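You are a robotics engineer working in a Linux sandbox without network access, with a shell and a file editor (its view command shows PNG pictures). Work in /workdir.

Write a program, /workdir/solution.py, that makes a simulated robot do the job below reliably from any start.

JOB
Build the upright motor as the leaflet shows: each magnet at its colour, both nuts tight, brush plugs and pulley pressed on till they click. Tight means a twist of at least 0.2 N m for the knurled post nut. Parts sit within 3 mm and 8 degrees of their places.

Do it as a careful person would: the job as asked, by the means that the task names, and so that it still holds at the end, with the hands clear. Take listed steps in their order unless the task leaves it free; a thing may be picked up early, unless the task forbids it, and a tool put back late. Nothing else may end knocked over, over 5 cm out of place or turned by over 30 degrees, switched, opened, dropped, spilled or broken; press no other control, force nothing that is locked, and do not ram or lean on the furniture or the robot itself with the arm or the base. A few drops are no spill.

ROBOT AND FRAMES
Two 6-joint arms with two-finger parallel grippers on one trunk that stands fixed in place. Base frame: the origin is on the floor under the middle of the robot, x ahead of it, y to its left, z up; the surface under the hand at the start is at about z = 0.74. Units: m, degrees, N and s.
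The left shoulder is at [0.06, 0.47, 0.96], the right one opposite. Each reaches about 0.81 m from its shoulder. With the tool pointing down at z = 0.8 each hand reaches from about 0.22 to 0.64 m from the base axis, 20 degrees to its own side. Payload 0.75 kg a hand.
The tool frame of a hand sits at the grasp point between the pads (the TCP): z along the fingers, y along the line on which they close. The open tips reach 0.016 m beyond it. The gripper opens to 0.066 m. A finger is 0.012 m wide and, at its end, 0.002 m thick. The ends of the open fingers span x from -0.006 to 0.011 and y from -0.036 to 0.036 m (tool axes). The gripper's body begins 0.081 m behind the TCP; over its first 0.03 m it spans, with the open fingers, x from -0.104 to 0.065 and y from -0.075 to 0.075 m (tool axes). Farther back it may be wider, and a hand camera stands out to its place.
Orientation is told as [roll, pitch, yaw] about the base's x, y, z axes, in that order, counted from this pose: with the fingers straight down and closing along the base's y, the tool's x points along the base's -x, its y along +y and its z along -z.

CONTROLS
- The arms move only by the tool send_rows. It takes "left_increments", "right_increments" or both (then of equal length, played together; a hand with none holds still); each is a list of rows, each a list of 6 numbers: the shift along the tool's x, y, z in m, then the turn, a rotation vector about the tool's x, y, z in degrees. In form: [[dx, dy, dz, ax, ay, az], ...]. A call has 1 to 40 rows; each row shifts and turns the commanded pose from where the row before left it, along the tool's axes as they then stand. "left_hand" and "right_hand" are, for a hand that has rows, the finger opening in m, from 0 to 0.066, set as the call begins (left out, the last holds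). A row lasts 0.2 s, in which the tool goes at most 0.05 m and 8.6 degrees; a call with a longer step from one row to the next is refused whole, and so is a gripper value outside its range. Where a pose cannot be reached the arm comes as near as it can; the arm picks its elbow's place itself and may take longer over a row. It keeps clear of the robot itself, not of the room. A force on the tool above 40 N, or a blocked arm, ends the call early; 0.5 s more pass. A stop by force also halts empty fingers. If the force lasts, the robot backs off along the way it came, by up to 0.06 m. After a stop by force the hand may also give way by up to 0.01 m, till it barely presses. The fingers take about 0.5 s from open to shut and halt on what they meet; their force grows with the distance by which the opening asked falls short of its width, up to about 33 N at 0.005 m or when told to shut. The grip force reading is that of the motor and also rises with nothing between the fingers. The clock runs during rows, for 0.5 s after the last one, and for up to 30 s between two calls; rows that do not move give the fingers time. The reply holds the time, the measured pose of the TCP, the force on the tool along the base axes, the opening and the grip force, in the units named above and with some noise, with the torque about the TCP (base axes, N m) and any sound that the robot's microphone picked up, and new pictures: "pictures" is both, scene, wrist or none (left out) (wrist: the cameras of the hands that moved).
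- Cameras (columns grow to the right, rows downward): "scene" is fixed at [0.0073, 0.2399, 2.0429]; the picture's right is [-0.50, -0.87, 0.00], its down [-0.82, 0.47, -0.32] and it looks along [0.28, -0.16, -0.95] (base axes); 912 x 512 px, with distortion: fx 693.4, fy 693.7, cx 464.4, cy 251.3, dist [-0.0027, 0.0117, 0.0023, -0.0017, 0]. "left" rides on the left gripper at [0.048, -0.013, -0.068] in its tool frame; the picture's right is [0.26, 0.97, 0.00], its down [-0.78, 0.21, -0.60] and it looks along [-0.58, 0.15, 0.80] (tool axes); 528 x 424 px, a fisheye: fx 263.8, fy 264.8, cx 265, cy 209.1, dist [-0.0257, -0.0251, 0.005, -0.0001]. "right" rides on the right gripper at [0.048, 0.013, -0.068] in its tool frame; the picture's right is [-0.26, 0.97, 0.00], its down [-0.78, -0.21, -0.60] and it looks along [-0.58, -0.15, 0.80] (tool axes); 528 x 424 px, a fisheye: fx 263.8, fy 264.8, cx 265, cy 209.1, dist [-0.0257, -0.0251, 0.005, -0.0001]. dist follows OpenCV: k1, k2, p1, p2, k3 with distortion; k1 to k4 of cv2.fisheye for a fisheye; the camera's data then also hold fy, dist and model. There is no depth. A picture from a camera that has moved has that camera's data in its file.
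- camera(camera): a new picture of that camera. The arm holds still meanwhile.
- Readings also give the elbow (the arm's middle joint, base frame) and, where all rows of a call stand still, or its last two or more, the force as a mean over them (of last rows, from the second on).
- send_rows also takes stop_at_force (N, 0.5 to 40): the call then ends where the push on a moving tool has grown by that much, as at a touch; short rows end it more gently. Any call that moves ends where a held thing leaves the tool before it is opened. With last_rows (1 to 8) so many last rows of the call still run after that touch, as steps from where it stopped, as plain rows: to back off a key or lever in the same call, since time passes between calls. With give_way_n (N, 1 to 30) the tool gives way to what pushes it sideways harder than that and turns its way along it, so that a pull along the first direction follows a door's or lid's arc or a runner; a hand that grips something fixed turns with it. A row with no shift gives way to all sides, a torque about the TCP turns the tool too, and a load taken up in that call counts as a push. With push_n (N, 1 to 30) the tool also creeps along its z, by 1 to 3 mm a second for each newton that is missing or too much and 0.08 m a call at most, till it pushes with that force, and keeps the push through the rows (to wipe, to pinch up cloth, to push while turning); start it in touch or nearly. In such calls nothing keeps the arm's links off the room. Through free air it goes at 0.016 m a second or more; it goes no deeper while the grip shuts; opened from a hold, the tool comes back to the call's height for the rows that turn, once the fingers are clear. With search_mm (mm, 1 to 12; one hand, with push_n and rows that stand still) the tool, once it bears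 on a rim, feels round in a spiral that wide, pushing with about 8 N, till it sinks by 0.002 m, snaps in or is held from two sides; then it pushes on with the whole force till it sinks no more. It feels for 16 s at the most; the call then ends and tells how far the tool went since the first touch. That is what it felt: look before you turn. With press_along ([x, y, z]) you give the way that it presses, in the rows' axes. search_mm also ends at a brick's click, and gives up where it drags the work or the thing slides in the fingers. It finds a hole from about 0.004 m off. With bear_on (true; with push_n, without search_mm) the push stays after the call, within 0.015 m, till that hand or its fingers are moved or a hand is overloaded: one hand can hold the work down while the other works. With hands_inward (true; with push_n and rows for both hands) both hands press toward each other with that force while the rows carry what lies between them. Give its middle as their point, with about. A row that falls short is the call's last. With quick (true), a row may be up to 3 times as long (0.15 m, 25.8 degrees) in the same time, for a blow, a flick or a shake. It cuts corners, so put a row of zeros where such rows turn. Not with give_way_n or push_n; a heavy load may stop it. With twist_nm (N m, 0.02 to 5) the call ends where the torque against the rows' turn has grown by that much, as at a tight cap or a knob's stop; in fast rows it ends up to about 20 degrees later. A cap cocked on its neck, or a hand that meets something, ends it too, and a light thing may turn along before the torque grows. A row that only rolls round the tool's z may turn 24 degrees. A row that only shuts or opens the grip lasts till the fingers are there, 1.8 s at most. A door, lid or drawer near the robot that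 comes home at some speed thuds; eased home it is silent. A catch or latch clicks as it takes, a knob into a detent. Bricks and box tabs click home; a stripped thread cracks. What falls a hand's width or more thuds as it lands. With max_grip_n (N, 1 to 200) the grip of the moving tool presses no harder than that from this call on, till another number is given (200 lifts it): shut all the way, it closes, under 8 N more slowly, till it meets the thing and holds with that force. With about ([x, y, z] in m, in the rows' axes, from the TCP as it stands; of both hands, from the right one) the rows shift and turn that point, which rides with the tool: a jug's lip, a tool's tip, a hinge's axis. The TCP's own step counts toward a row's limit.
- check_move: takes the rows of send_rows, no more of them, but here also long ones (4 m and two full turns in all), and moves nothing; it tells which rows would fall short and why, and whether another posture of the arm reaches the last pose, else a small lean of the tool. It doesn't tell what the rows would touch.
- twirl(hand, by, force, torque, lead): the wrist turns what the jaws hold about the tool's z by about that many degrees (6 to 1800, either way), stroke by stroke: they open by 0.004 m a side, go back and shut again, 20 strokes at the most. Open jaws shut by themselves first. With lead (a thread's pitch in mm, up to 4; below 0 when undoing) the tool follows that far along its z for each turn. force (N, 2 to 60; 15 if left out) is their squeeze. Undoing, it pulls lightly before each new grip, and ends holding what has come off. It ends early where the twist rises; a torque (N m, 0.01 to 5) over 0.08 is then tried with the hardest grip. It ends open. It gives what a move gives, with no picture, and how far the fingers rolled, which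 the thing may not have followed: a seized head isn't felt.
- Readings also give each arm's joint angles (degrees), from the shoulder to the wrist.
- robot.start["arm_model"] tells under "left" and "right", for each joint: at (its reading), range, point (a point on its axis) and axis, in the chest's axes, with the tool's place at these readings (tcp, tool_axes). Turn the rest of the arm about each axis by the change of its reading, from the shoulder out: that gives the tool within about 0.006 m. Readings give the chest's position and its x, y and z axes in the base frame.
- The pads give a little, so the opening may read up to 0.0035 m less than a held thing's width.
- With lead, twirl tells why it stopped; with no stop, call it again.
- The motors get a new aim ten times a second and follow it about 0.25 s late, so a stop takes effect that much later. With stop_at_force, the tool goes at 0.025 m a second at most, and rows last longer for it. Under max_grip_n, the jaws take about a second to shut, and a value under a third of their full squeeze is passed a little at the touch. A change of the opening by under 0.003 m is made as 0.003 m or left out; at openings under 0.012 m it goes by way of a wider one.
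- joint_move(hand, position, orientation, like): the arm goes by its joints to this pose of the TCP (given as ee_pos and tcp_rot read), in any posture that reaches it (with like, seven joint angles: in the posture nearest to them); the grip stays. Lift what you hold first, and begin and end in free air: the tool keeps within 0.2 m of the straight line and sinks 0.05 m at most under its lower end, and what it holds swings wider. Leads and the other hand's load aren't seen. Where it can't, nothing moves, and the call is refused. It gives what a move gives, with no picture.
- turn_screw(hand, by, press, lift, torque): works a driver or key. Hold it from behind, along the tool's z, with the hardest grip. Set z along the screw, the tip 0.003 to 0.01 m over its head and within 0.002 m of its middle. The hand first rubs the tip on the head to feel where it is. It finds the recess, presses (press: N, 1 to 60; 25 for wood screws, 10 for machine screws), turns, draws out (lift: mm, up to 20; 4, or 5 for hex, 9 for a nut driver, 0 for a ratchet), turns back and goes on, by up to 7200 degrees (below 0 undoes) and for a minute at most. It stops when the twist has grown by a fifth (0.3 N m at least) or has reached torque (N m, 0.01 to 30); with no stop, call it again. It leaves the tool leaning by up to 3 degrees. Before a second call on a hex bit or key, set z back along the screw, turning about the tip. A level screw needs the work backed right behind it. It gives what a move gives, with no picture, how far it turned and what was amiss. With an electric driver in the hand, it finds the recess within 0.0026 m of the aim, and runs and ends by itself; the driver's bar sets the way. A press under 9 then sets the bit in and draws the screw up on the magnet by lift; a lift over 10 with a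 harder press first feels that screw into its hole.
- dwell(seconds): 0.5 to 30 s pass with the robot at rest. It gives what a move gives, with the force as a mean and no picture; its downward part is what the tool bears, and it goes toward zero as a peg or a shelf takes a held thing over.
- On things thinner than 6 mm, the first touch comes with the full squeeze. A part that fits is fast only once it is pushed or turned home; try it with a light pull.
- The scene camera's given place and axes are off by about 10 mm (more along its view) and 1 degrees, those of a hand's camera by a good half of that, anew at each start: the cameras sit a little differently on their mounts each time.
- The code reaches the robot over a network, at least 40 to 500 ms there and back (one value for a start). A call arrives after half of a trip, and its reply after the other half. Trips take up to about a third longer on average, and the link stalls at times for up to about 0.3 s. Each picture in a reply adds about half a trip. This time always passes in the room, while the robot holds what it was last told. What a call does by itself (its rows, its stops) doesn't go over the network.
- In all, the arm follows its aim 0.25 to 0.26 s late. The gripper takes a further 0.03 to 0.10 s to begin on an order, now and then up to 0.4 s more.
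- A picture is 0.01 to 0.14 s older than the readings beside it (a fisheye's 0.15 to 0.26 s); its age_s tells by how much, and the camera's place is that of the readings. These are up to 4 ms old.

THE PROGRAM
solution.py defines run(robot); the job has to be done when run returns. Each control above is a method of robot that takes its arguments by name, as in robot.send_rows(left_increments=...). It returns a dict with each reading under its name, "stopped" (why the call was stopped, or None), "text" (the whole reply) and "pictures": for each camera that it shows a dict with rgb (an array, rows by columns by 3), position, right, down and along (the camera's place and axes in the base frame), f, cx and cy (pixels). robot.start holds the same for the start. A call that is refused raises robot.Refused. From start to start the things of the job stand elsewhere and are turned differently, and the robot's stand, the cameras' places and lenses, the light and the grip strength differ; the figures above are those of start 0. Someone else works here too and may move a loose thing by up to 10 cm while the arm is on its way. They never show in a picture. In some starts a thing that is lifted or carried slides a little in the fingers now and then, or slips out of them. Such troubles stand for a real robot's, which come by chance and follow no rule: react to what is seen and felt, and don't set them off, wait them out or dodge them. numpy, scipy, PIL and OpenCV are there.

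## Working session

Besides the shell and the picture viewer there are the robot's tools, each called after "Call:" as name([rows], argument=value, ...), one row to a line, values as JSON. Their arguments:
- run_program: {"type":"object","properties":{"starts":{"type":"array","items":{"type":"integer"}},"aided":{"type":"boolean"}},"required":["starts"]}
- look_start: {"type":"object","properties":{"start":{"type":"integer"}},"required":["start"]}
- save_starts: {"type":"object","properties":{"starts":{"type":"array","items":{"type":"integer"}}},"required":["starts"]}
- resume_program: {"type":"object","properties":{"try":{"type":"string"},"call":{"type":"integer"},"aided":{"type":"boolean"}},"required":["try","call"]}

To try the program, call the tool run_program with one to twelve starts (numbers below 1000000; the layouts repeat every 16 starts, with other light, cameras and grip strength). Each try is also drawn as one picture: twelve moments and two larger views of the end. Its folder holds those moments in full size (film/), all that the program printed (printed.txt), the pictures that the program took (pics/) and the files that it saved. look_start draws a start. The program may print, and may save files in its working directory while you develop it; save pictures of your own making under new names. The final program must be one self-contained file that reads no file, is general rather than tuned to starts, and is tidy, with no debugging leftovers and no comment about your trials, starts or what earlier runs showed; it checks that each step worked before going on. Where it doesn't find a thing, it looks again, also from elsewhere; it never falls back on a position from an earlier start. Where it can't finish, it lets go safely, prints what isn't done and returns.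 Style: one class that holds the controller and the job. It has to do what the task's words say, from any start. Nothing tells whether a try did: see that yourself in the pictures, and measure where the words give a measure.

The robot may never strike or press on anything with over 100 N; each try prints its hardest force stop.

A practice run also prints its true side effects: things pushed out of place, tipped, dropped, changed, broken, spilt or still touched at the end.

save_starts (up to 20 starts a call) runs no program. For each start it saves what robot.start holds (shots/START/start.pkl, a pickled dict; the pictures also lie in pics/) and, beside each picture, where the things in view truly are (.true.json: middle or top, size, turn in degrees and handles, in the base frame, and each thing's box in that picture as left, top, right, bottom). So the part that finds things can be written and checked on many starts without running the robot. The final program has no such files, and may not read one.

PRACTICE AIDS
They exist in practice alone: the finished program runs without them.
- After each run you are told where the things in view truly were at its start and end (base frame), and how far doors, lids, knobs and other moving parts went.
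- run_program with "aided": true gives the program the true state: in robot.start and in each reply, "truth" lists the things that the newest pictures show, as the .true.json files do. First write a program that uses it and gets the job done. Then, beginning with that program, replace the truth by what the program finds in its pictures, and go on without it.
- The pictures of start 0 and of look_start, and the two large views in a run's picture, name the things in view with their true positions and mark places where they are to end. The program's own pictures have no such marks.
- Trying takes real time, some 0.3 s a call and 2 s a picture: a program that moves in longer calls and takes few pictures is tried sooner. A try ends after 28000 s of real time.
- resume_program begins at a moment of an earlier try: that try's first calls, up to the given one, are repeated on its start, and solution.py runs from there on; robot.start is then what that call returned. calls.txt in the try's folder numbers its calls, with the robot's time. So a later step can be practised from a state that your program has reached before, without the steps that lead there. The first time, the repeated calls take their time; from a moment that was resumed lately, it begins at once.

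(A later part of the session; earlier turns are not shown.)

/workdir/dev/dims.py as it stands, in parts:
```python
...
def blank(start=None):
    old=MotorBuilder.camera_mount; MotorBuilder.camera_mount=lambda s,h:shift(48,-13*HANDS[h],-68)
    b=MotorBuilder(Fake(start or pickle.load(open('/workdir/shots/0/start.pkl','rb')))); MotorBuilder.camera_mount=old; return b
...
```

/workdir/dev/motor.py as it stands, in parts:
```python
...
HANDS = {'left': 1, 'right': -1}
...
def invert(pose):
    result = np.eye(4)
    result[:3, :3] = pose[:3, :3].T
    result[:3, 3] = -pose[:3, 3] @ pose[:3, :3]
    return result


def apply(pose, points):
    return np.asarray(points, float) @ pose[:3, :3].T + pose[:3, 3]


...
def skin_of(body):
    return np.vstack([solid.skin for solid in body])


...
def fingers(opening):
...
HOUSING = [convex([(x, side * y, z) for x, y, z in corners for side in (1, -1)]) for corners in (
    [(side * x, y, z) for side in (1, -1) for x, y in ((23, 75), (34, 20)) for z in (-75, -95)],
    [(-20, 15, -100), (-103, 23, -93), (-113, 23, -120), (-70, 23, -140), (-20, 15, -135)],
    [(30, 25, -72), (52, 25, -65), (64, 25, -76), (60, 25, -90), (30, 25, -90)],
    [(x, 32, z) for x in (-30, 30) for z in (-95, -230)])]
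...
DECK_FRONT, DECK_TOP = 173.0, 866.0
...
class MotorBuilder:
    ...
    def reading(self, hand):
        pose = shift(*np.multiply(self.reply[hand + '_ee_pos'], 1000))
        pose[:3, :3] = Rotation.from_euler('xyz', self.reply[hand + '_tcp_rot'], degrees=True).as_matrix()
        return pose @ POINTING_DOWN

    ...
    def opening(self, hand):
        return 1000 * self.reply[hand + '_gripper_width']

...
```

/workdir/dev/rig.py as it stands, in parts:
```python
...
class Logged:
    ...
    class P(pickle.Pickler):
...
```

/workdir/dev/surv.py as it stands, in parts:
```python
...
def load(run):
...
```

```bash
cd /workdir && cat src/g_handling.py; cat dev/wrapper.py; cat build py dev/cases.py dev/held.py dev/fake.py dev/plans.py dev/g
```

```text
    # ---------------------------------------------------------- taking and putting

    def pick(self, part, plan):
        hand, arm = plan.hand, self.arms[plan.hand]
        part.pose, part.width = plan.start, plan.width
        rise = apply(part.pose, part.kind.skin)[:, 2].max() - apply(part.pose @ plan.grip, FINGERTIP)[2] + 10
        self.make_way_for(hand)
        self.travel(hand, self.reachable(hand, shift(z=rise + 28) @ part.pose @ plan.grip), WIDE_OPEN)
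        view = self.look(hand)
        self.confirm(part, view, 12)
        self.confirm_neighbours(part, view)
        goal = part.pose @ plan.grip
        self.glide(hand, shift(z=rise) @ goal, opening=self.free_opening(hand, goal, part))
        self.settle(hand, shift(z=rise) @ goal, 2.0)
        self.confirm(part, self.look(hand), 4)
        goal = part.pose @ plan.grip
        goal[2, 3] += max(self.table + 0.6 - apply(goal, skin_of(fingers(self.opening(hand))))[:, 2].min(), 0)
        self.glide(hand, goal, pace=4)
        self.settle(hand, goal, 2.0, 2)
        self.debug('at grasp', None, None, None, to_six(invert(goal) @ self.tool(hand)))
        opening = self.opening(hand)
        self.squeeze(hand, 0, max_grip_n=200)
        self.debug('shut', None, None, None, (self.opening(hand), self.reply[hand + '_finger_force']))
        if abs(self.opening(hand) + 1 - part.width) > min(4, part.width / 2 + 0.5):
            self.squeeze(hand, opening)
            self.lose(part, part.pose, 'was not gripped well')
        grip = invert(part.pose) @ self.tool(hand)
        part.grip = grip @ shift(y=(invert(grip) @ plan.grip)[1, 3])
        part.home, part.pose, arm.held = part.pose, None, part
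        part.struck, part.illusion = False, 0.0
        self.lift(hand, 30)
        self.refit_held(hand, self.look(hand))

    def let_go(self, hand, pose):
        arm = self.arms[hand]
        part, arm.held = arm.held, None
        part.pose = pose
        self.squeeze(hand, self.free_opening(hand, self.tool(hand), part))
        self.lift(hand, 36)

    def set_down(self, hand, pose):
        """Puts the held part on the table."""
        part = self.arms[hand].held
        self.travel(hand, self.reachable(hand, shift(z=25) @ pose @ part.grip))
        self.refit_held(hand, self.look(hand))
        self.glide(hand, shift(z=8) @ pose @ part.grip)
        self.settle(hand, shift(z=8) @ pose @ part.grip, 2.0, 3)
        self.glide(hand, shift(z=-3) @ pose @ part.grip, pace=2)
        self.debug('set down', None, None, None, to_six(invert(pose) @ self.carried(hand)))
        self.let_go(hand, shift(*self.carried(hand)[:2, 3] - pose[:2, 3]) @ pose)

    def empty_hands(self):
        for hand, arm in self.arms.items():
            if arm.held:
                self.set_down(hand, arm.held.home)

    # ---------------------------------------------------------- putting a part in

    def over_seat(self, seat, mouth, height=0):
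        """The true pose of a part on its way down to its seat, at a height over one of its mouths."""
        pose = shift(z=mouth.height + height - seat[2, 3]) @ seat @ shift(mouth.aside)
        result = self.foot @ pose
        if mouth.host:
            host = self.parts[mouth.host]
            result[:2, 3] = (host.pose @ invert(host.seat) @ pose)[:2, 3]
        return result

    def align(self, hand, seat):
        """Holds the part just over its first mouth and measures both anew."""
        part = self.arms[hand].held
        mouth = part.mouths[0]
        self.travel(hand, self.reachable(hand, self.over_seat(seat, mouth, 18) @ part.grip, 594))
        for hover, tolerance in ((12, 2.5), (6, 1.2), (6, 1.2)):
            before = self.over_seat(seat, mouth, hover) @ part.grip
            self.settle(hand, before, tolerance, point=invert(part.grip)[:3, 3])
            view = self.look(hand)
            seen = self.refit_held(hand, view)
            self.refit_motor(view)
            if mouth.host:
                self.refit_host(self.parts[mouth.host], view)
            change = to_six(invert(before) @ self.over_seat(seat, mouth, hover) @ part.grip)
            if seen and hover == 6 and length(change) < 1.2:
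                return
        if not seen:
            raise RuntimeError(f'the {part.name} cannot be made out between the fingers')

    def thread(self, hand, place, play, lift, doubt, pecks):
        """Pecks about a true point, ever deeper, until the held part's lower end sinks in or shifts in the fingers."""
        arm, part, width = self.arms[hand], self.arms[hand].held, self.opening(hand)
        point, spots = invert(part.grip)[:3, 3], lattice((4.5, 4.5), (0.3, 0.3))
        sight = (self.tool(hand)[:3, :3] @ SIGHT)[:2]
        vague = (0.45 / (sight @ sight + 1e-6) + 0.4) * (spots @ sight) ** 2
        belief = np.exp(-0.5 * (length(spots) ** 2 - vague) / doubt ** 2)
        nearby = length(spots[:, None] - spots) < play
        self.bounce(hand, self.aims(hand), lift - 8)
        at = self.carried(hand)[:3, 3] - place
        self.debug('dry', None, None, None, at)
        q = joints(arm.shoulder, shift(z=-5.2 - at[2]) @ arm.command)
        for _ in range(pecks):
            aim = spots[(nearby @ belief).argmax()]
            q = self.steer(hand, q, point, np.r_[0.7 * (aim - at[:2]), -0.4])
            self.bounce(hand, q, lift)
            at = self.carried(hand)[:3, 3] - place
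            self.debug('peck', None, None, None, (place[2] - self.table, aim, at, self.reply[hand + '_wrist_force'], self.opening(hand)))
            if at[2] < -2.3:
                excess = at[:2] * max(1 - 0.7 * play / length(at[:2]), 0)
                part.grip = invert(shift(*-excess) @ self.carried(hand)) @ self.tool(hand)
                return True
            if abs(self.opening(hand) - width) > 0.5:
                break
            belief *= 1 - 0.8 * np.exp(-0.5 * (length(spots - at[:2]) / (0.6 * play)) ** 2)
        return False

    def lower(self, hand, goal):
        """Lowers the held part toward a true pose, and tells how far above it the part has stayed."""
        self.glide(hand, shift(*goal[:3, 3] - self.carried(hand)[:3, 3]) @ self.tool(hand), pace=3)
        self.debug('lower', None, None, None, (goal[2, 3] - self.table, self.carried(hand)[:3, 3] - goal[:3, 3], self.reply[hand + '_wrist_force']))
        return self.carried(hand)[2, 3] - goal[2, 3]

    def enter(self, hand, seat, doubt, pecks):
        """Takes the held part through its mouths and down to its seat. Tells whether it has got there."""
        part = self.arms[hand].held
        for mouth in part.mouths:
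            depth = part.mouths[0].height - mouth.height
            if depth and self.lower(hand, self.over_seat(seat, mouth, 3)) > 6:
                return False
            lift = min(depth + 9, 27) if depth else 27
            if not self.thread(hand, self.over_seat(seat, mouth)[:3, 3], mouth.play, lift, doubt, pecks):
                return False
        return self.lower(hand, self.over_seat(seat, mouth_at(seat[2, 3], 0, mouth.host), part.kind.proud - 3)) < 7

    def put_in(self, hand, seat):
        part, self.clicked = self.arms[hand].held, False
        for doubt, pecks in ((0.9, 5), (1.3, 6), (1.7, 8), (2.0, 8)):
            self.align(hand, seat)
            if self.enter(hand, seat, doubt, pecks) or self.clicked:
                break
            part.struck = True
        else:
            raise RuntimeError(f'the {part.name} does not go in')
        if part.kind.fastening == 'press':
            self.press(hand, apply(invert(part.grip), part.kind.hold), 30)
        part.fitted = True
        self.let_go(hand, self.foot @ shift(z=part.kind.proud) @ part.seat)
        self.check_seated(hand, part, part.kind.proud)

    def bring(self, part):
        """Takes a loose part to its seat, by way of the table where one carry will not do."""
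        for _ in range(4):
            plan = self.plan_carry(part)
            self.pick(part, plan)
            if plan.seat is not None:
                self.put_in(plan.hand, plan.seat)
                return
            self.set_down(plan.hand, plan.end)
        raise RuntimeError(f'the {part.name} gets no nearer to its place')

    # ---------------------------------------------------------- pressing home

    def press(self, hand, point, most):
        """Presses down ever harder at a point on the tool, until something clicks."""
        q = self.aims(hand)
        for force in range(5, most + 1, 5):
            if self.clicked or not self.send(hand, [self.loaded(hand, q, point, force)], rest=2, may_stop=True):
                break
            self.debug('press', None, None, None, (force, apply(invert(self.foot) @ self.tool(hand), point), self.reply[hand + '_wrist_force']))
        self.send(hand, [q], may_stop=True)

    def press_home(self, part):
        """Presses on a part with the fingertips; they straddle the shaft that comes through the pulley."""
        top, opening = [0, 0, 2 * part.kind.middle[2]], 9 if part.kind is PULLEY else 0
        hand, tool = self.stance_over(part, apply(part.pose, top), opening)
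        self.make_way_for(hand)
        self.travel(hand, self.reachable(hand, shift(z=30) @ tool), 40)
        self.gap_under(part, self.look(hand))
        tool = shift(*apply(part.pose, top) - apply(tool, TOE)) @ tool
        self.glide(hand, shift(z=9) @ tool, opening=opening)
        self.settle(hand, shift(z=9) @ tool, tries=7)
        self.glide(hand, shift(z=-2) @ tool, pace=2)
        self.press(hand, TOE, 45)
        self.lift(hand, 40)
        self.squeeze(hand, 40)
        self.check_seated(hand, part, 0)
        if not self.clicked:
            raise RuntimeError(f'the {part.name} has not clicked')

    # ---------------------------------------------------------- the nuts

    def nut_stance(self, hand, nut, height):
        """Tool pose with the wrist's axis through a nut and the fingertips at a height, as upright as the arm reaches."""
        shoulder, at = self.arms[hand].shoulder, apply(self.foot, [*nut.seat[:2, 3], height])
        lean = np.degrees(np.arcsin(max(length(at[:2] - shoulder[:2]) - 582, 0) / (WRIST_TO_TCP + FINGERTIP[2])))
        return shift(*at) @ turn('z', heading(at - shoulder)) @ turn('y', -lean) @ POINTING_DOWN @ shift(z=-FINGERTIP[2])

    def wind_back(self, hand, nut, angle, point):
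        """Opens, turns the wrist back to an angle and brings a point on the tool back into the nut."""
        for attempt in range(4):
            off = apply(self.tool(hand), point) - apply(self.foot @ nut.seat, [0, 0, 7.5])
            if attempt and length(off) < 2:
                break
            q = self.steer(hand, self.aims(hand), point, -0.5 * off)
            self.send(hand, [q], opening=NUT_OPENING)
            self.roll(hand, angle - q[5], 23, wait=3 if attempt else 0)
        self.debug('centred', None, None, None, (attempt, off))

    def tighten(self, hand, nut, twist):
        """Turns a nut with the hardest grip, pressing down to hold the foot. Tells whether the twist was reached."""
        self.wind_back(hand, nut, -25, np.array([2.2, 0, 14]))
        self.squeeze(hand, 0, max_grip_n=200)
        q, gripped = self.aims(hand), self.opening(hand) > NUT.width - 4
        self.send(hand, [self.loaded(hand, q, FINGERTIP, 6)], rest=2)
        self.debug('loaded', None, None, None, (self.opening(hand), apply(invert(self.foot) @ self.tool(hand), FINGERTIP), self.reply[hand + '_wrist_force']))
        tight = gripped and 'torque' in str(self.roll(hand, 45, 1.5, twist_nm=twist))
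        self.debug('tightened', None, None, None, (self.opening(hand), self.angles(hand)[5], np.dot(self.reply[hand + '_torque'], self.reading(hand)[:3, 2]), apply(invert(self.foot) @ self.tool(hand), FINGERTIP)))
        if tight:
            self.roll(hand, 8, 1.5)
            self.debug('extra', None, None, None, (self.opening(hand), self.angles(hand)[5], np.dot(self.reply[hand + '_torque'], self.reading(hand)[:3, 2])))
        self.send(hand, [np.r_[q[:5], self.angles(hand)[5]]], may_stop=True)
        self.squeeze(hand, NUT_OPENING)
        return tight

    def run_down(self, hand, nut):
        """Turns a nut in strokes of a light grip until it is down on the bridge."""
        signs = 0
        for _ in range(16):
            self.wind_back(hand, nut, -140, np.array([0, 0, 16.0]))
            gap = self.gap_under(nut, self.look(hand))
            if gap == np.inf:
                self.check_seated(hand, nut, NUT.proud)
                raise RuntimeError(f'the {nut.name} was out of sight')
            signs += gap < 0.3
            stopped = self.roll(hand, 280, 14, wait=7, opening=0, max_grip_n=9, twist_nm=0.06)
            if stopped and gap < 2.5 or signs > 2:
                return
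        raise RuntimeError(f'the {nut.name} does not run down')

    def screw_down(self, nut):
        hand = self.nearer_hand(nut.pose)
        self.make_way_for(hand)
        self.travel(hand, self.reachable(hand, self.nut_stance(hand, nut, 118), 594), NUT_OPENING)
        self.refit_motor(self.look(hand))
        self.glide(hand, self.nut_stance(hand, nut, 95), pace=4)
        self.settle(hand, self.nut_stance(hand, nut, 95), 1.5)
        self.roll(hand, -140 - self.aims(hand)[5], 23, wait=3)  # the arm sags onto its aim while the wrist turns
        self.run_down(hand, nut)
        tight = any(self.tighten(hand, nut, twist) for twist in (0.25, 0.23, 0.21))
        self.lift(hand, 30)
        self.check_seated(hand, nut, 0)
        if not tight:
            raise RuntimeError(f'the {nut.name} is not tight')

    # ---------------------------------------------------------- the job

    def install(self, part):
        """Does one step of the leaflet, and begins it anew after a mishap. Tells whether it is done."""
        for _ in range(6):
            try:
                self.empty_hands()
                self.find(part)
                if not part.fitted:
                    self.bring(part)
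                if part.kind.fastening == 'screw':
                    self.screw_down(part)
                elif part.kind.fastening == 'press' and not self.clicked:
                    self.press_home(part)
                return True
            except RuntimeError as mishap:
                print(f'{part.name}: {mishap}')
                self.debug('MISHAP', None, None, None, mishap)
        return False

    def stand_clear(self):
        for _ in range(3):
            try:
                self.empty_hands()
                for hand in HANDS:
                    self.park(hand)
                return
            except RuntimeError as mishap:
                print(f'while standing clear: {mishap}')

    def build(self):
        to_do = [name for name, *_ in STEPS]
        while to_do and self.install(self.parts[to_do[0]]):
            self.debug('DONE', None, None, None, to_do[0])
            del to_do[0]
        self.stand_clear()
        print('Not done: ' + ', '.join(to_do) if to_do else 'The motor is built.')


def run(robot):
    MotorBuilder(robot).build()
import sys, traceback
sys.path.insert(0, '/workdir/dev')
from rig import Logged, instrument
import motor


def run(robot):
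    R = Logged(robot)
    try:
        b = motor.MotorBuilder(R)
        instrument(b, R)
        b.build()
        print('time', R.log[-1]['r']['time_s'], 'calls', len(R.log))
    except Exception:
        traceback.print_exc(file=sys.stdout)
    finally:
        R.save()
#!/bin/bash
cd /workdir; cat src/[a-z]_*.py > dev/motor.py
#!/bin/bash
export PYTHONPATH=$PYTHONPATH:/workdir/dev
export OMP_NUM_THREADS=1 OPENBLAS_NUM_THREADS=1
exec python3 "$@"
"""iterate over recorded measurement cases with the current code"""
from dims import *
import fnmatch
def runs(pat='*'): return [d.split('/')[-2] for p in pat.split(',') for d in sorted(glob.glob(f'/workdir/runs/{p}*/cases'))]
def cases(pattern,pat='*',keep=lambda b,part:True):
    for run in runs(pat):
        files=sorted(glob.glob(f'{rundir(run)}/cases/*.pkl')); sel=[f for f in files if fnmatch.fnmatch(os.path.basename(f)[5:-4],pattern)]
        if not sel or not os.path.exists(rundir(run)+'/log.pkl'): continue
        L=log_of(run); b=blank(); restore(b,b.robot,files[0])
        ft=[t for l in L[:50] for t in l['r'].get('truth',[]) if 'foot' in t['name']]
        C=b.foot@invert(true_pose(ft[-1])) if ft else None; sight0=len(b.sightings)
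        for f in sel:
            restore(b,b.robot,f); n=b.robot.base; name=os.path.basename(f)[:-4].split('_')[-1].replace('-',' ')
            for p in b.parts.values(): p.mouths=([s[3] for s in STEPS if s[0]==p.name]+[None])[0]; p.seat=([s[2] for s in STEPS if s[0]==p.name]+[None])[0]
            r=L[n]['r']; hand=[h for h in r['pictures'] if h!='scene'][0]
            part=b.parts.get(name) or b.arms[hand].held
            if not keep(b,part): continue
            v=view_at(b,L,n); b.debug=lambda *a:None
            if b.arms[hand].held and 'refit_held' not in f: v.obstacles.append((b.arms[hand].held.kind.body,b.carried(hand)))
            t=None
            if part is not None and C is not None and b.surveys==1:
                key={'ring':'yoke ring'}.get(part.name,part.name.replace('left ','').replace('right ',''))
                at=apply(b.carried(hand) if b.arms[hand].held is part else part.pose,part.kind.middle)
                ts=[dict(t,at=apply(C,np.array(t['centre'])*1e3),yaw=t['yaw']+heading(C[:2,0])) for t in r.get('truth',[]) if key in t['name'] and 'centre' in t and 'panel' not in t['name']]
                t=min(ts,key=lambda t:length(t['at']-at),default=None)
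            yield Record(run=run,n=n,b=b,view=v,hand=hand,part=part,truth=t,C=C,reply=r)
        del L
"""held.py NAME RUNS: in-hand fits against the truth, chained through each carry"""
from cases import *
np.set_printoptions(precision=1)
last=None; rows=[]; ims=[]; SHOW=os.environ.get("SHOW","").split(); V=os.environ.get('V')
for c in cases('refit_held_*',sys.argv[2],lambda b,p:sys.argv[1] in p.name):
    p,b=c.part,c.b; key=(c.run,p.name,p.home.tobytes())
    if last and last[0]==key: p.grip=last[1]; p.__dict__.update(last[2])
    elif 'magnet' in p.name and c.run<'031':
        prev=[x for x in glob.glob(rundir(c.run)+'/cases/*confirm*') if int(x[-100:].split('/')[-1][:4])<c.n]; L=log_of(c.run); b2=blank(); restore(b2,b2.robot,max(prev)); q=b2.parts[p.name]
        f=b2.refit_loose(q,view_at(b2,L,b2.robot.base),6); f.pose[2,3]=q.pose[2,3]; y=p.grip[1,3]; p.grip=invert(f.pose)@p.home@p.grip; p.grip[1,3]=y; del L
    if not(last and last[0]==key): p.illusion=0.; first=c.n
    dbg=[l.split() for l in open(rundir(c.run)+'/debug.txt')]
    p.struck=any(l[1]=='peck' and first<int(l[0])<c.n for l in dbg if len(l)>1 and l[0].isdigit())
    out=[]; b.debug=lambda tag,view,body,found,info=None: out.append((found,info))
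    before=b.carried(c.hand); ok=b.refit_held(c.hand,c.view); M=b.carried(c.hand); last=(key,p.grip,{k:v for k,v in p.__dict__.items() if k=='illusion'})
    if f"{c.run[9:]}:{c.n}" in SHOW: c.view.obstacles.pop(); ims.append(overlay(c.view,p.kind.body,M))
    if c.truth is None: continue
    t=c.truth; e=apply(M,p.kind.middle)-t['at']; et=tilt(M)-t.get('tilt',0); ey=wrap(heading(M[:2,0])-t['yaw']) if 'magnet' in p.name else 0
    if p.kind is BRIDGE: ey=wrap(2*(heading(M[:2,0])-t['yaw']))/2
    bad=length(e[:2])>1.8 or abs(e[2])>2 or abs(et)>3 or abs(ey)>2.5 or not ok
    rows.append([*e,et,ey,out[-1][0].support])
    if bad or V: print(c.run,c.n,p.name,'S'*p.struck,'%.2f'%out[-1][0].support,'err',e,'tilt %.1f/%d'%(tilt(M),t.get('tilt',0)),'yaw %.1f'%ey,'moved',apply(M,p.kind.middle)-apply(before,p.kind.middle))
rows=np.array(rows); print(len(rows),'mean',rows.mean(0).round(2),'sd',rows.std(0).round(2))
if ims: sheet(ims)
"""kinematic stand-in for the robot, to catch Python errors: ./py dev/fake.py START"""
from rig import *
import motor as m, sys, runpy, tempfile
class Ideal:
    class Refused(Exception): pass
    def __init__(s,n):
        s.start=pickle.load(open(f'/workdir/shots/{n}/start.pkl','rb')); s.start['truth']=layout(n); s.b=m.MotorBuilder(s); s.pose={h:s.b.reading(h) for h in m.HANDS}; s.w={h:.066 for h in m.HANDS}; s.t=0; s.n=0; s.twists=0; s.width=0
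    def send_rows(s,**k):
        r=dict(s.start); r['stopped']=None; r['text']='x'; s.n+=1
        for h in m.HANDS:
            rows=k.get(h+'_increments')
            if rows is not None:
                assert 1<=len(rows)<=40,len(rows); s.t+=.2*len(rows)+.8
                for row in rows:
                    row=np.array(row,float); assert m.length(row[:3])<=.05 and (m.length(row[3:])<=8.6 or (not row[:5].any() and abs(row[5])<=24)),row
                    s.pose[h]=s.pose[h]@m.from_six(row*[1e3,1e3,1e3,1,1,1])
                    if m.length(m.apply(s.pose[h],[0,0,-m.WRIST_TO_TCP])-s.b.arms[h].shoulder)>602: print('REACH',s.n)
                    q=m.joints(s.b.arms[h].shoulder,s.pose[h])
                    if abs(q[5])>178 or q[4]<10 or q[4]>125 or abs(q[3])>170: print('JOINT',s.n,q)
            if h+'_hand' in k: assert 0<=k[h+'_hand']<=.066; s.w[h]=k[h+'_hand'] or s.width/1e3
            r[h+'_ee_pos']=s.pose[h][:3,3]/1e3; r[h+'_tcp_rot']=m.Rotation.from_matrix((s.pose[h]@m.POINTING_DOWN)[:3,:3]).as_euler('xyz',degrees=True); r[h+'_gripper_width']=s.w[h]
        if 'twist_nm' in k:
            s.twists+=1
            if s.twists%3==0 or k['twist_nm']>.2: r['stopped']='the torque grew'
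        r['time_s']=s.t
        if s.click: r['heard']='snap'; s.click=False
        return r
    click=False
if __name__=='__main__':
    n=int(sys.argv[1]); foot=true_pose([t for t in layout(n) if 'foot' in t['name']][0])
    ok=lambda pose:m.Record(pose=pose,support=.9,seen=200.)
    m.fit=lambda views,body,pose,*a,**k:ok(k.get('prior') if k.get('prior') is not None else pose); m.search=lambda view,body,poses,*a,**k:[poses[len(poses)//2]]; m.spot_foot=lambda *a:ok(foot)
    m.locate_camera=lambda picture,nominal,opening:nominal
    R=Ideal(n); B=m.MotorBuilder
    B.spot_parts=lambda b,*a:fill(b,layout(n))
    def hook(name,f):
        old=getattr(B,name); setattr(B,name,lambda b,*a,**k:(f(b,*a),old(b,*a,**k))[1])
    hook('pick',lambda b,p,plan:setattr(R,'width',plan.width-1)); hook('press',lambda b,*a:setattr(R,'click',True))
    os.chdir(tempfile.mkdtemp()); Logged.save=lambda s:None; import rig; rig.overlay=lambda *a,**k:np.zeros((8,8,3),np.uint8)
    runpy.run_path('/workdir/dev/wrapper.py')['run'](R); print('calls',R.n,'time',round(R.t),os.getcwd())
from dims import *
import sys
for s in map(int,sys.argv[1:]):
    b=blank(pickle.load(open(f'/workdir/shots/{s}/start.pkl','rb'))); T=layout(s)
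    b.foot=true_pose([t for t in T if 'foot' in t['name']][0]); fill(b,T); out=[]; t0=time.time(); last=[]
    b.debug=lambda *a: last.append(sum(c for _,c in a[4][1])+5*(len(a[4][1])/2-1))
    for p in list(b.parts.values())[:11]:
        if p.pose is None: out.append('?'); continue
        txt=''
        for k in range(4):
            try: pl=b.plan_carry(p)
            except RuntimeError: txt+='FAIL'; break
            t=pl.start@pl.grip; sk=abs(np.degrees(np.arcsin(t[2,1])))
            txt+=f"{pl.hand[0]}{tilt(t@POINTING_DOWN):.0f}"+(f"s{sk:.0f}" if sk>1 else '')+f"/{last[-1]:.0f}"+('' if pl.seat is not None else '>')
            if pl.seat is not None: break
            p.pose=pl.end
        out.append(txt); p.pose=b.foot@p.seat; p.fitted=True
    print(s,' '.join(out),f'{time.time()-t0:.0f}s',flush=True)
#!/bin/bash
# g RUN a z [pattern]: debug lines between calls a and z
awk -v a=$2 -v z=$3 '$1>=a && $1<=z' /workdir/runs/$1/debug.txt | grep -v "neighbour\|calibrate" | grep -E "${4:-.}" | sed 's/  */ /g; s/\[ /[/g; s/ \]/]/g; s/stopped in row//; s/; the commanded pose.*//' | cut -c1-${W:-150}
```

```bash
cd /workdir && grep -n "body\|MISHAP" runs/030_start10/debug.txt | cut -c1-330 | head -20; cat dev/dims.py | head -80; cat dev/rig.py
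```

```text
329:471 reach ["left hand out of reach, approached as far as the arm can: row 5 (row 5: the arm would meet the robot's body; short by 0.003 m and 0.0 degrees)"]
330:472 reach ["left hand out of reach, approached as far as the arm can: row 6 (row 6: the arm would meet the robot's body; short by 0.003 m and 0.0 degrees)"]
331:473 reach ["left hand out of reach, approached as far as the arm can: row 6 (row 6: the arm would meet the robot's body; short by 0.003 m and 0.0 degrees)"]
335:475 MISHAP the right plug was not gripped well
349:514 reach ["left hand out of reach, approached as far as the arm can: row 4 (row 4: the arm would meet the robot's body; short by 0.004 m and 0.0 degrees)"]
350:515 reach ["left hand out of reach, approached as far as the arm can: row 5 (row 5: the arm would meet the robot's body; short by 0.001 m and 0.0 degrees)"]
351:516 reach ["left hand out of reach, approached as far as the arm can: row 5 (row 5: the arm would meet the robot's body; short by 0.003 m and 0.0 degrees)"]
355:518 MISHAP the right plug was not gripped well
360:540 reach ["left hand out of reach, approached as far as the arm can: row 4 (row 4: the arm would meet the robot's body; short by 0.004 m and 0.0 degrees)"]
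361:541 reach ["left hand out of reach, approached as far as the arm can: row 5 (row 5: the arm would meet the robot's body; short by 0.002 m and 0.0 degrees)"]
362:542 reach ["left hand out of reach, approached as far as the arm can: row 5 (row 5: the arm would meet the robot's body; short by 0.003 m and 0.0 degrees)"]
366:544 MISHAP the right plug was not gripped well
370:559 MISHAP the right plug is not where it was
374:574 MISHAP the right plug is not where it was
378:589 MISHAP the right plug is not where it was
"""offline: rebuild views from a run's log, fit model dimensions"""
from rig import *
from motor import *
import sys, motor
class Fake:
    def __init__(s,start): s.start=start
def blank(start=None):
    old=MotorBuilder.camera_mount; MotorBuilder.camera_mount=lambda s,h:shift(48,-13*HANDS[h],-68)
    b=MotorBuilder(Fake(start or pickle.load(open('/workdir/shots/0/start.pkl','rb')))); MotorBuilder.camera_mount=old; return b
def rundir(run): return sorted(glob.glob(f'/workdir/runs/{run}*'),key=len)[0]
def builder(run,n):
    """state at the last checkpoint at or before call n"""
    b=blank(); f=rundir(run)+'/ck_cal.pkl' if n=='cal' else [f for f in sorted(glob.glob(rundir(run)+'/ck_0*.pkl')+glob.glob(rundir(run)+'/ck_1*.pkl')) if int(f[-8:-4])<=n][-1]
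    restore(b,b.robot,f); return b
def log_of(run): return pickle.load(open(rundir(run)+'/log.pkl','rb'))
def view_at(b,L,n,base=0):
    r=L[n-base]['r']; b.reply=r; hand=[h for h in r['pictures'] if h!='scene'][0]
    v=make_view(r['pictures'][hand]); v.hand,v.angles,v.jaws,v.n=hand,b.angles(hand),fingers(b.opening(hand)),n
    return b.situate(v)
def talk(b): b.debug=lambda tag,view,body,found,info=None: print(tag,f"sup {found.support:.2f} n {found.seen:.0f}" if found else '',*([x if isinstance(x,(str,list,bool)) else np.round(x,2) for x in info] if isinstance(info,tuple) else [info]))
def dimfit(model,g,free,items,reaches=(5,4,3,2,2),sig=2.,pose_sd=(10,10,10,5,5,.01)):
    """items: [view, pose, others, group]; poses in a group move together (in the body frame)"""
    g0=dict(g); groups=sorted({it[3] for it in items}); nf=len(free)
    for reach in reaches:
        A=[];D=[];W=[]
        for v,M,others,grp in items:
            eye=apply(invert(M),v.camera[:3,3]); body=model(g); E=outline(body,eye)
            ok=~hidden(body,E[:,:3],eye)&in_sight(v,apply(M,E[:,:3]),others); i=np.flatnonzero(ok)
            P=apply(M,E[i,:3]); uv=project(v,P); al=(project(v,P+.05*E[i,3:6]@M[:3,:3].T)-uv)/.05; sc=length(al)+1e-9; n=al[:,::-1]*[1,-1]/sc[:,None]
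            d,st=nearest_edges(v,uv,n,reach); J=np.zeros((len(i),nf+6*len(groups)))
            for a,key in enumerate(free):
                for e in (.002,-.002):
                    E2=outline(model({**g,key:g[key]+e}),eye)
                    if len(E2)==len(E): J[:,a]=((project(v,apply(M,E2[i,:3]))-uv)*n).sum(1)/e; break
            k=nf+6*groups.index(grp)
            J[:,k:k+6]=np.stack([((project(v,apply(M@from_six(e),E[i,:3]))-uv)*n).sum(1)/1e-3 for e in np.eye(6)*1e-3],1)
            A.append(J);D.append(d);W.append(np.minimum(st,20)/20*E[i,6]*np.minimum(1,sc/1.5))
        A=np.vstack(A);d=np.concatenate(D);w0=np.concatenate(W);x=np.zeros(A.shape[1])
        pr=np.r_[np.full(nf,1/sig**2),np.tile(1/np.square(pose_sd),len(groups))]; b0=np.r_[[g0[k]-g[k] for k in free],np.zeros(6*len(groups))]
        for c in (reach,reach/2,reach/3,reach/4):
            w=w0/(1+((d-A@x)/c)**2); H=A.T@(A*w[:,None])+np.diag(pr); x=np.linalg.solve(H,A.T@(w*d)+pr*b0)
        for a,key in enumerate(free): g[key]+=x[a]
        for it in items: k=nf+6*groups.index(it[3]); it[1]=it[1]@from_six(x[k:k+6])
    sd=np.sqrt(np.diag(np.linalg.inv(H)))[:nf]*.5
    print('med res',np.median(np.abs(d-A@x)[w0>0]).round(3),{k:f'{g[k]:.2f}±{s:.2f}' for k,s in zip(free,sd)})
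def sheet(ims,cols=4,out='/workdir/v/a.png'):
    ims=list(ims); cols=min(cols,len(ims))
    while len(ims)%cols: ims.append(ims[0]*0)
    cv2.imwrite(out,np.vstack([np.hstack(ims[i:i+cols]) for i in range(0,len(ims),cols)]))
def crop(view,centre,half,out=500,gamma=.75):
    c=project(view,np.array(centre,float)); s=out/2/half
    im=cv2.warpAffine(view.lens['rgb'][:,:,::-1],np.array([[-s,0,out/2+s*c[0]],[0,-s,out/2+s*c[1]]]),(out,out),flags=cv2.INTER_CUBIC)
    return (255*(im/255.)**gamma).astype(np.uint8)
"""dev harness: logs calls, checkpoints the builder"""
import pickle, numpy as np, time, os, cv2, glob
cv2.setNumThreads(1)
np.set_printoptions(precision=2, suppress=True, linewidth=200)
class Logged:
    base=0
    def __init__(s, robot):
        s._r=robot; s.start=robot.start; s.Refused=robot.Refused; s.log=[dict(name='start',kw={},r=robot.start,tag='')]; s.tag=''
    def __getattr__(s,name):
        def f(**kw):
            r=getattr(s._r,name)(**kw); s.log.append(dict(name=name,kw=kw,r=r,tag=s.tag)); return r
        return f
    def save(s): pickle.dump(s.log,open('log.pkl','wb'))
def truth(r,name): return [t for t in r.get('truth',[]) if name in t['name']]
def true_pose(t):
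    """pose of a part (my frames) from a truth entry"""
    import motor as m
    c=np.array(t['centre'])*1e3; n=t['name']; yaw=t['yaw']; h=t['size'][2]*1e3
    if 'foot' in n or 'block' in n: yaw+=90
    if 'plug' in n and c[2]<750: return m.shift(*c)@m.turn('z',yaw)@m.turn('y',-90)@m.shift(z=-15.5)
    if 'plug' in n: h=31
    M=m.shift(*c)@m.turn('z',yaw)@m.shift(z=-h/2)
    return M@m.shift(-19.3) if 'magnet' in n else M
def layout(s):
    import json
    d={}
    for f in glob.glob(f'/workdir/shots/{s%16}/pics/*.true.json'):
        for t in json.load(open(f))['things']:
            if 'centre' in t and 'size' in t: d[(t['name'],tuple(t['centre']))]=t
    return list(d.values())
def true_poses(things,correct=np.eye(4)):
    import motor as m
    out={}
    for name in [s[0] for s in m.STEPS]+['parts block']:
        key={'ring':'yoke ring','left nut':'nut','right nut':'nut','left plug':'brush plug','right plug':'brush plug'}.get(name,name)
        T=sorted([t for t in things if key in t['name']],key=lambda t:-t['centre'][1])
        if T: out[name]=correct@true_pose(T[-1] if 'right' in name else T[0])
    return out
def fill(b,things,correct=np.eye(4)):
    import motor as m
    for k,v in true_poses(things,correct).items(): b.parts[k].pose=v
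    b.area=m.Delaunay(np.vstack([[pose[:2,3] for _,pose in b.scenery()],b.foot[:2,3]+m.lattice((100,150),(100,150))]))
def overlay(view,body,pose,others=(),out=420,half=None):
    import motor as m
    _,uv,_,_=m.visible_edges(view,body,pose,others)
    if not len(uv): uv=np.array([[264.,212]]); half=200
    c=(uv.min(0)+uv.max(0))/2; half=half or (uv.max(0)-uv.min(0)).max()/2+14; s=out/2/half
    im=cv2.warpAffine(view.lens['rgb'][:,:,::-1],np.array([[-s,0,out/2+s*c[0]],[0,-s,out/2+s*c[1]]]),(out,out),flags=cv2.INTER_CUBIC)
    im=(255*(im/255.)**.75).astype(np.uint8)
    for u in uv: cv2.circle(im,tuple(int(v) for v in (out/2-(u-c)*s)*4),3,(0,255,0),-1,cv2.LINE_8,2)
    return im
KINDS='RING RED_MAGNET BLUE_MAGNET ARMATURE COLLAR BRIDGE NUT PLUG PULLEY BLOCK'.split()
def instrument(b,R,folder='dbg'):
    os.makedirs(folder,exist_ok=True); out=open('debug.txt','a')
    def debug(tag,view,body,found,info=None):
        n=len(R.log)-1+R.base; line=f"{n} {tag} "+(f"sup {found.support:.2f} n {found.seen:.0f} " if found is not None else '')+(' '.join(str(x if isinstance(x,(str,list,bool)) else np.round(x,2)) for x in info) if isinstance(info,tuple) else str(info))
        if tag=='DONE':
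            line+=f" t={b.reply['time_s']:.0f} "+str([(t['name'][:9],(np.array(t['centre'])*1e3).round().astype(int).tolist(),t['yaw'],t.get('tilt')) for t in [t for l in R.log if l['r'].get('pictures') for t in [l['r'].get('truth',[])]][-1] if (info.split()[-1] in t['name'] or 'foot' in t['name']) and 'centre' in t and 'size' in t])
        out.write(line+'\n'); out.flush()
        if tag in('DONE','MISHAP','route'): checkpoint(b,R,f'{n:04d}')
        if view is not None:
            im=overlay(view,body,found.pose); cv2.putText(im,f'{n} {tag} {found.support:.2f}',(4,14),0,.5,(0,0,255),1); cv2.imwrite(f"{folder}/{n:04d}_{tag.replace(' ','_')}.jpg",im)
    b.debug=debug; record_cases(b,R)
def record_cases(b,R):
    os.makedirs('cases',exist_ok=True)
    def wrap(name):
        old=getattr(b,name)
        def f(*a):
            checkpoint(b,R,f"cases/{len(R.log)-1+R.base:04d}_{name}_{a[0] if isinstance(a[0],str) else getattr(a[0],'name','')}".replace(' ','-')); return old(*a)
        setattr(b,name,f)
    for name in 'confirm refit_held refit_motor refit_host gap_under'.split(): wrap(name)
def checkpoint(b,R,name):
    d={k:v for k,v in b.__dict__.items() if k not in('robot','debug','reply') and not callable(v)}
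    import sys; m=sys.modules[type(b).__module__]
    kinds={id(getattr(m,k)):k for k in KINDS}
    class P(pickle.Pickler):
        def persistent_id(s,o): return kinds.get(id(o))
    with open(f'{name}.pkl' if '/' in name else f'ck_{name}.pkl','wb') as f: P(f).dump((d,len(R.log)-1+R.base))
def restore(b,R,path):
    import motor as m
    class U(pickle.Unpickler):
        def persistent_load(s,k): return getattr(m,k.upper(),None)
    d,R.base=U(open(path,'rb')).load(); b.__dict__.update(d); b.robot=R; b.reply=R.start
def notes(r): return [l for l in r['text'].split('\n') if not l.startswith(('left_','right_','chest','left joints','right joints'))]
def all_truth(log):
    d={}
    for l in log:
        for t in l['r'].get('truth',[]):
            if 'centre' in t and 'size' in t: d.setdefault((t['name'],tuple(np.round(t['centre'],2))),t)
    return list(d.values())
def resume(robot,run,n):
    """builder as it stood after call n of an earlier try (held/fitted state is that of the last checkpoint)"""
    import motor as m, dims
    L=dims.log_of(run); b=dims.builder(run,n); n0=b.robot.base; R=Logged(robot); R.base=n
    for l in L[n0+1:n+1]:
        b.reply=l['r']
        for h in m.HANDS:
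            if h+'_increments' in l['kw']:
                a=b.arms[h]; a.parked=False
                for row in l['kw'][h+'_increments']: a.command=a.command@m.from_six(np.array(row)*[1e3,1e3,1e3,1,1,1])
                if l['r']['stopped']: a.command=b.reading(h)
    b.robot=R; b.reply=robot.start; instrument(b,R); return b,R
def seen_truth(b,*names): return [(t['name'][:4],(np.array(t['centre'])*1e3).round().astype(int).tolist(),t['yaw']) for t in b.reply.get('truth',[]) if any(n in t['name'] for n in names) and 'centre' in t and t['centre'][2]>.77]
```

```bash
cd /workdir && cat > /tmp/guard.py <<'E'
from dims import *
np.set_printoptions(precision=1)
col=np.array([(x,y,z) for x in(-30,30) for y in(-32,32) for z in range(-95,-231,-15)],float)
for run in sorted(glob.glob('/workdir/runs/0[12][0-9]*/'))+sorted(glob.glob('/workdir/runs/030*/')):
    if not os.path.exists(run+'log.pkl'): continue
    if run<'/workdir/runs/021': continue
    try: L=pickle.load(open(run+'log.pkl','rb'))
    except Exception as e: print(run,e); continue
    b=blank(L[0]['r']) if 'arm_model' in L[0]['r'] else blank()
    near=(1e9,None)
    for n,l in enumerate(L):
        r=l['r']
        if 'left_ee_pos' not in r: continue
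        b.reply=r
        for h in HANDS:
            T=b.reading(h); P=apply(T,np.vstack([skin_of(fingers(b.opening(h))+HOUSING),col])); d=np.maximum(P[:,0]-DECK_FRONT,P[:,2]-DECK_TOP); i=d.argmin()
            if "robot's body" in r['text'] and h+' hand out' in r['text']: print(run[-13:],n,h,'GUARD d %.1f'%d[i],P[i],apply(invert(T),P[i]),'tcp',T[:3,3],'z',T[:3,2].round(2),'w',b.opening(h))
            elif d[i]<near[0]: near=(d[i],n,h,P[i],apply(invert(T),P[i]))
    print(run[-13:],'nearest ok',near)
    del L
E
./py /tmp/guard.py 2>&1 | cut -c1-220
```

```text
s/021_start0/ 202 left GUARD d -6.9 [166.1 -25.6 847.8] [ 33.5 -62.4 -56. ] tcp [240.  -31.9 796.3] z [ 0.1 -0.  -1. ] w 50.9
s/021_start0/ 203 left GUARD d -10.4 [157.5 -29.5 855.6] [ 31.5 -69.4 -70. ] tcp [237.2 -30.8 789.6] z [ 0.1 -0.  -1. ] w 50.9
s/021_start0/ 204 left GUARD d -11.1 [156.8 -30.5 854.9] [ 31.5 -69.5 -70. ] tcp [236.7 -32.2 789.1] z [ 0.1 -0.  -1. ] w 50.9
s/021_start0/ 205 left GUARD d -11.4 [155.8 -29.5 854.6] [ 31.5 -69.5 -70. ] tcp [235.5 -31.1 788.6] z [ 0.1 -0.  -1. ] w 50.9
s/021_start0/ 206 left GUARD d -11.9 [161.1 -25.6 840.7] [ 33.5 -62.4 -56. ] tcp [234.3 -32.1 788.2] z [ 0.1 -0.  -1. ] w 50.9
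s/021_start0/ 207 left GUARD d -12.0 [161.  -25.  840.2] [ 33.5 -62.5 -56. ] tcp [234.2 -32.  787.8] z [ 0.1 -0.  -1. ] w 50.9
s/021_start0/ 209 left GUARD d -12.2 [155.2 -29.4 853.8] [ 31.5 -69.5 -70. ] tcp [234.7 -32.1 787.5] z [ 0.1 -0.  -1. ] w 50.9
s/021_start0/ 210 left GUARD d -12.4 [155.3 -29.4 853.6] [ 31.5 -69.5 -70. ] tcp [234.7 -32.  787.3] z [ 0.1 -0.  -1. ] w 50.9
s/021_start0/ 211 left GUARD d -12.5 [155.2 -29.3 853.5] [ 31.5 -69.5 -70. ] tcp [234.6 -31.9 787.2] z [ 0.1 -0.  -1. ] w 50.9
s/021_start0/ 212 left GUARD d -12.6 [155.2 -29.2 853.4] [ 31.5 -69.5 -70. ] tcp [234.6 -31.8 787.1] z [ 0.1 -0.  -1. ] w 50.9
s/021_start0/ nearest ok (np.float64(-14.132000248023388), 201, 'left', array([158.9, -28.9, 849.3]), array([ 33.5, -70. , -56. ]))
s/022_start0/ 111 left GUARD d -1.7 [171.3 -28.4 859.6] [ 31.5 -60.5 -70. ] tcp [243.7 -34.4 794.2] z [ 0.1 -0.  -1. ] w 33.099999999999994
s/022_start0/ 115 left GUARD d -18.6 [154.4 -41.6 834. ] [ 23. -75. -75.] tcp [235.7 -33.9 762.5] z [ 0.1 -0.  -1. ] w 33.099999999999994
s/022_start0/ 116 left GUARD d -19.1 [153.9 -39.1 831.6] [ 23. -75. -75.] tcp [235.3 -31.  760.3] z [ 0.1 -0.  -1. ] w 33.099999999999994
s/022_start0/ 117 left GUARD d -18.6 [154.4 -39.5 831.3] [ 23. -75. -75.] tcp [235.8 -31.5 760. ] z [ 0.1 -0.  -1. ] w 33.099999999999994
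s/022_start0/ 118 left GUARD d -18.5 [154.5 -40.5 830.7] [ 23. -75. -75.] tcp [236.  -33.  759.4] z [ 0.1 -0.  -1. ] w 33.099999999999994
s/022_start0/ nearest ok (np.float64(-18.987461604433378), 121, 'left', array([154. , -39.3, 838.8]), array([ 23., -75., -75.]))
s/023_start0/ nearest ok (np.float64(116.6175342335697), 0, 'right', array([ 284.5, -388.2,  982.6]), array([ 8.1, 32.9, 16. ]))
s/024_start0/ 43 left GUARD d -3.8 [169.2 -29.6 861. ] [ 31.5 -60.6 -70. ] tcp [241.5 -35.3 795.4] z [ 0.1 -0.  -1. ] w 33.099999999999994
s/024_start0/ 47 left GUARD d -16.8 [156.2 -41.6 832.3] [ 23. -75. -75.] tcp [237.5 -33.8 760.9] z [ 0.1 -0.  -1. ] w 33.099999999999994
s/024_start0/ 48 left GUARD d -16.9 [156.1 -41.3 831.6] [ 23. -75. -75.] tcp [237.3 -33.1 760. ] z [ 0. -0. -1.] w 33.099999999999994
s/024_start0/ 49 left GUARD d -17.2 [155.8 -43.  832.8] [ 23. -75. -75.] tcp [237.5 -36.4 761.6] z [ 0.1 -0.  -1. ] w 33.099999999999994
s/024_start0/ 50 left GUARD d -18.1 [154.9 -40.1 830.6] [ 23. -75. -75.] tcp [236.1 -32.1 759. ] z [ 0. -0. -1.] w 33.099999999999994
s/024_start0/ nearest ok (np.float64(-19.391100964098598), 52, 'left', array([153.6, -37.5, 837.9]), array([ 23., -75., -75.]))
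s/025_start0/ nearest ok (np.float64(64.72981455825754), 14, 'left', array([219.9, 141.4, 930.7]), array([ 17.5, -60. , -36. ]))
s/025_start6/ nearest ok (np.float64(62.61307103533841), 14, 'left', array([226.2,  98. , 928.6]), array([ 17.5, -60. , -36. ]))
s/026_start0/ nearest ok (np.float64(0.6411839843642042), 249, 'left', array([173.6, -15.9, 841.1]), array([ 64., -25., -76.]))
s/026_start6/ nearest ok (np.float64(-2.568376570344526), 201, 'left', array([170.4, -48.3, 863.2]), array([ 31.5, -77.1, -70. ]))
/027_start19/ nearest ok (np.float64(68.51118853295799), 37, 'right', array([241.5,   6.6, 931.1]), array([ 31.5,  65. , -46. ]))
/027_start25/ nearest ok (np.float64(77.42574853218082), 16, 'left', array([247.3,  26.4, 943.4]), array([ 17.5, -60. , -36. ]))
/027_start28/ nearest ok (np.float64(79.80199844453387), 14, 'left', array([252.8,  17.7, 945.8]), array([ 31.5, -64.9, -46. ]))
/027_start30/ nearest ok (np.float64(45.206530973823135), 20, 'left', array([218.2,  54. , 902.6]), array([  8.1, -35.3,  16. ]))
/027_start34/ nearest ok (np.float64(72.96482405346387), 38, 'right', array([243.1,  38.6, 939. ]), array([ 17.5,  60. , -36. ]))
/027_start39/ nearest ok (np.float64(53.657538970302), 17, 'left', array([226.7,  41.5, 883.5]), array([  8.1, -35.2,  16. ]))
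/027_start45/ nearest ok (np.float64(89.0689663174523), 38, 'right', array([262.1,  19.5, 947.9]), array([ 33.5,  70. , -56. ]))
/027_start58/ nearest ok (np.float64(54.4234797701354), 39, 'right', array([ 227.4, -119.8,  895.4]), array([ 8.1, 35.3, 16. ]))
s/028_start0/ nearest ok (np.float64(35.58533460867645), 148, 'left', array([208.6, 192.8, 877.2]), array([  8.1, -34.1,  16. ]))
s/028_start1/ nearest ok (np.float64(91.1469387608941), 206, 'right', array([264.1,  29.8, 953.9]), array([ 31.5,  65. , -46. ]))
/028_start13/ nearest ok (np.float64(85.54428240691175), 15, 'right', array([258.5,  33.2, 951. ]), array([ 31.5,  76.9, -70. ]))
/028_start19/ nearest ok (np.float64(59.89374971786981), 515, 'right', array([ 211.8, -135.4,  925.9]), array([ 17.5,  60. , -36. ]))
/029_start19/ nearest ok (np.float64(114.91558924889137), 0, 'right', array([ 279.8, -390.1,  980.9]), array([ 8.1, 32.9, 16. ]))
s/030_start1/ nearest ok (np.float64(112.81425338154884), 17, 'right', array([285.8, -95.1, 974.1]), array([ 33.5,  70. , -56. ]))
/030_start10/ 471 left GUARD d -19.0 [151.3 -97.7 847. ] [  30.  -32. -155.] tcp [ 294.7 -114.4  775.5] z [ 0.8 -0.3 -0.6] w 39.0
/030_start10/ 472 left GUARD d -19.2 [151.5 -94.5 846.8] [  30.  -32. -155.] tcp [ 294.7 -110.   774.7] z [ 0.7 -0.3 -0.6] w 39.0
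/030_start10/ 473 left GUARD d -19.0 [151.8 -94.8 847. ] [  30.  -32. -155.] tcp [ 294.9 -110.6  774.8] z [ 0.7 -0.3 -0.6] w 39.0
/030_start10/ 514 left GUARD d -17.1 [154.7 -22.3 848.9] [  30.   32. -155.] tcp [295.3 -55.  777.3] z [ 0.8 -0.  -0.6] w 39.0
/030_start10/ 515 left GUARD d -17.3 [154.6 -20.4 848.7] [  30.   32. -155.] tcp [295.3 -54.7 778.1] z [ 0.8 -0.  -0.6] w 39.0
/030_start10/ 516 left GUARD d -16.9 [154.4 -19.  849.1] [  30.   32. -155.] tcp [295.2 -51.5 778. ] z [ 0.8 -0.  -0.6] w 39.0
/030_start10/ 540 left GUARD d -16.8 [153.6 -21.4 849.2] [  30.   32. -155.] tcp [294.4 -54.  778. ] z [ 0.8 -0.  -0.6] w 39.0
/030_start10/ 541 left GUARD d -17.0 [153.7 -19.3 849. ] [  30.   32. -155.] tcp [294.4 -52.3 777.9] z [ 0.8 -0.  -0.6] w 39.0
/030_start10/ 542 left GUARD d -16.6 [153.3 -18.7 849.4] [  30.   32. -155.] tcp [293.8 -50.5 777.3] z [ 0.8 -0.  -0.6] w 39.0
/030_start10/ nearest ok (np.float64(-19.243072530619997), 475, 'left', array([153.6, -94.6, 846.8]), array([  30.,  -32., -155.]))
/030_start12/ nearest ok (np.float64(40.157907442464904), 196, 'right', array([ 213.2, -169.6,  897. ]), array([-113.,   23., -120.]))
s/030_start5/ nearest ok (np.float64(41.97654083531893), 61, 'left', array([215. ,  22.7, 866.4]), array([ 31.5, -76.9, -70. ]))
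s/030_start8/ nearest ok (np.float64(30.435996719125484), 332, 'right', array([ 203.4, -204.8,  877.9]), array([ 8.1, 35.2, 16. ]))
```

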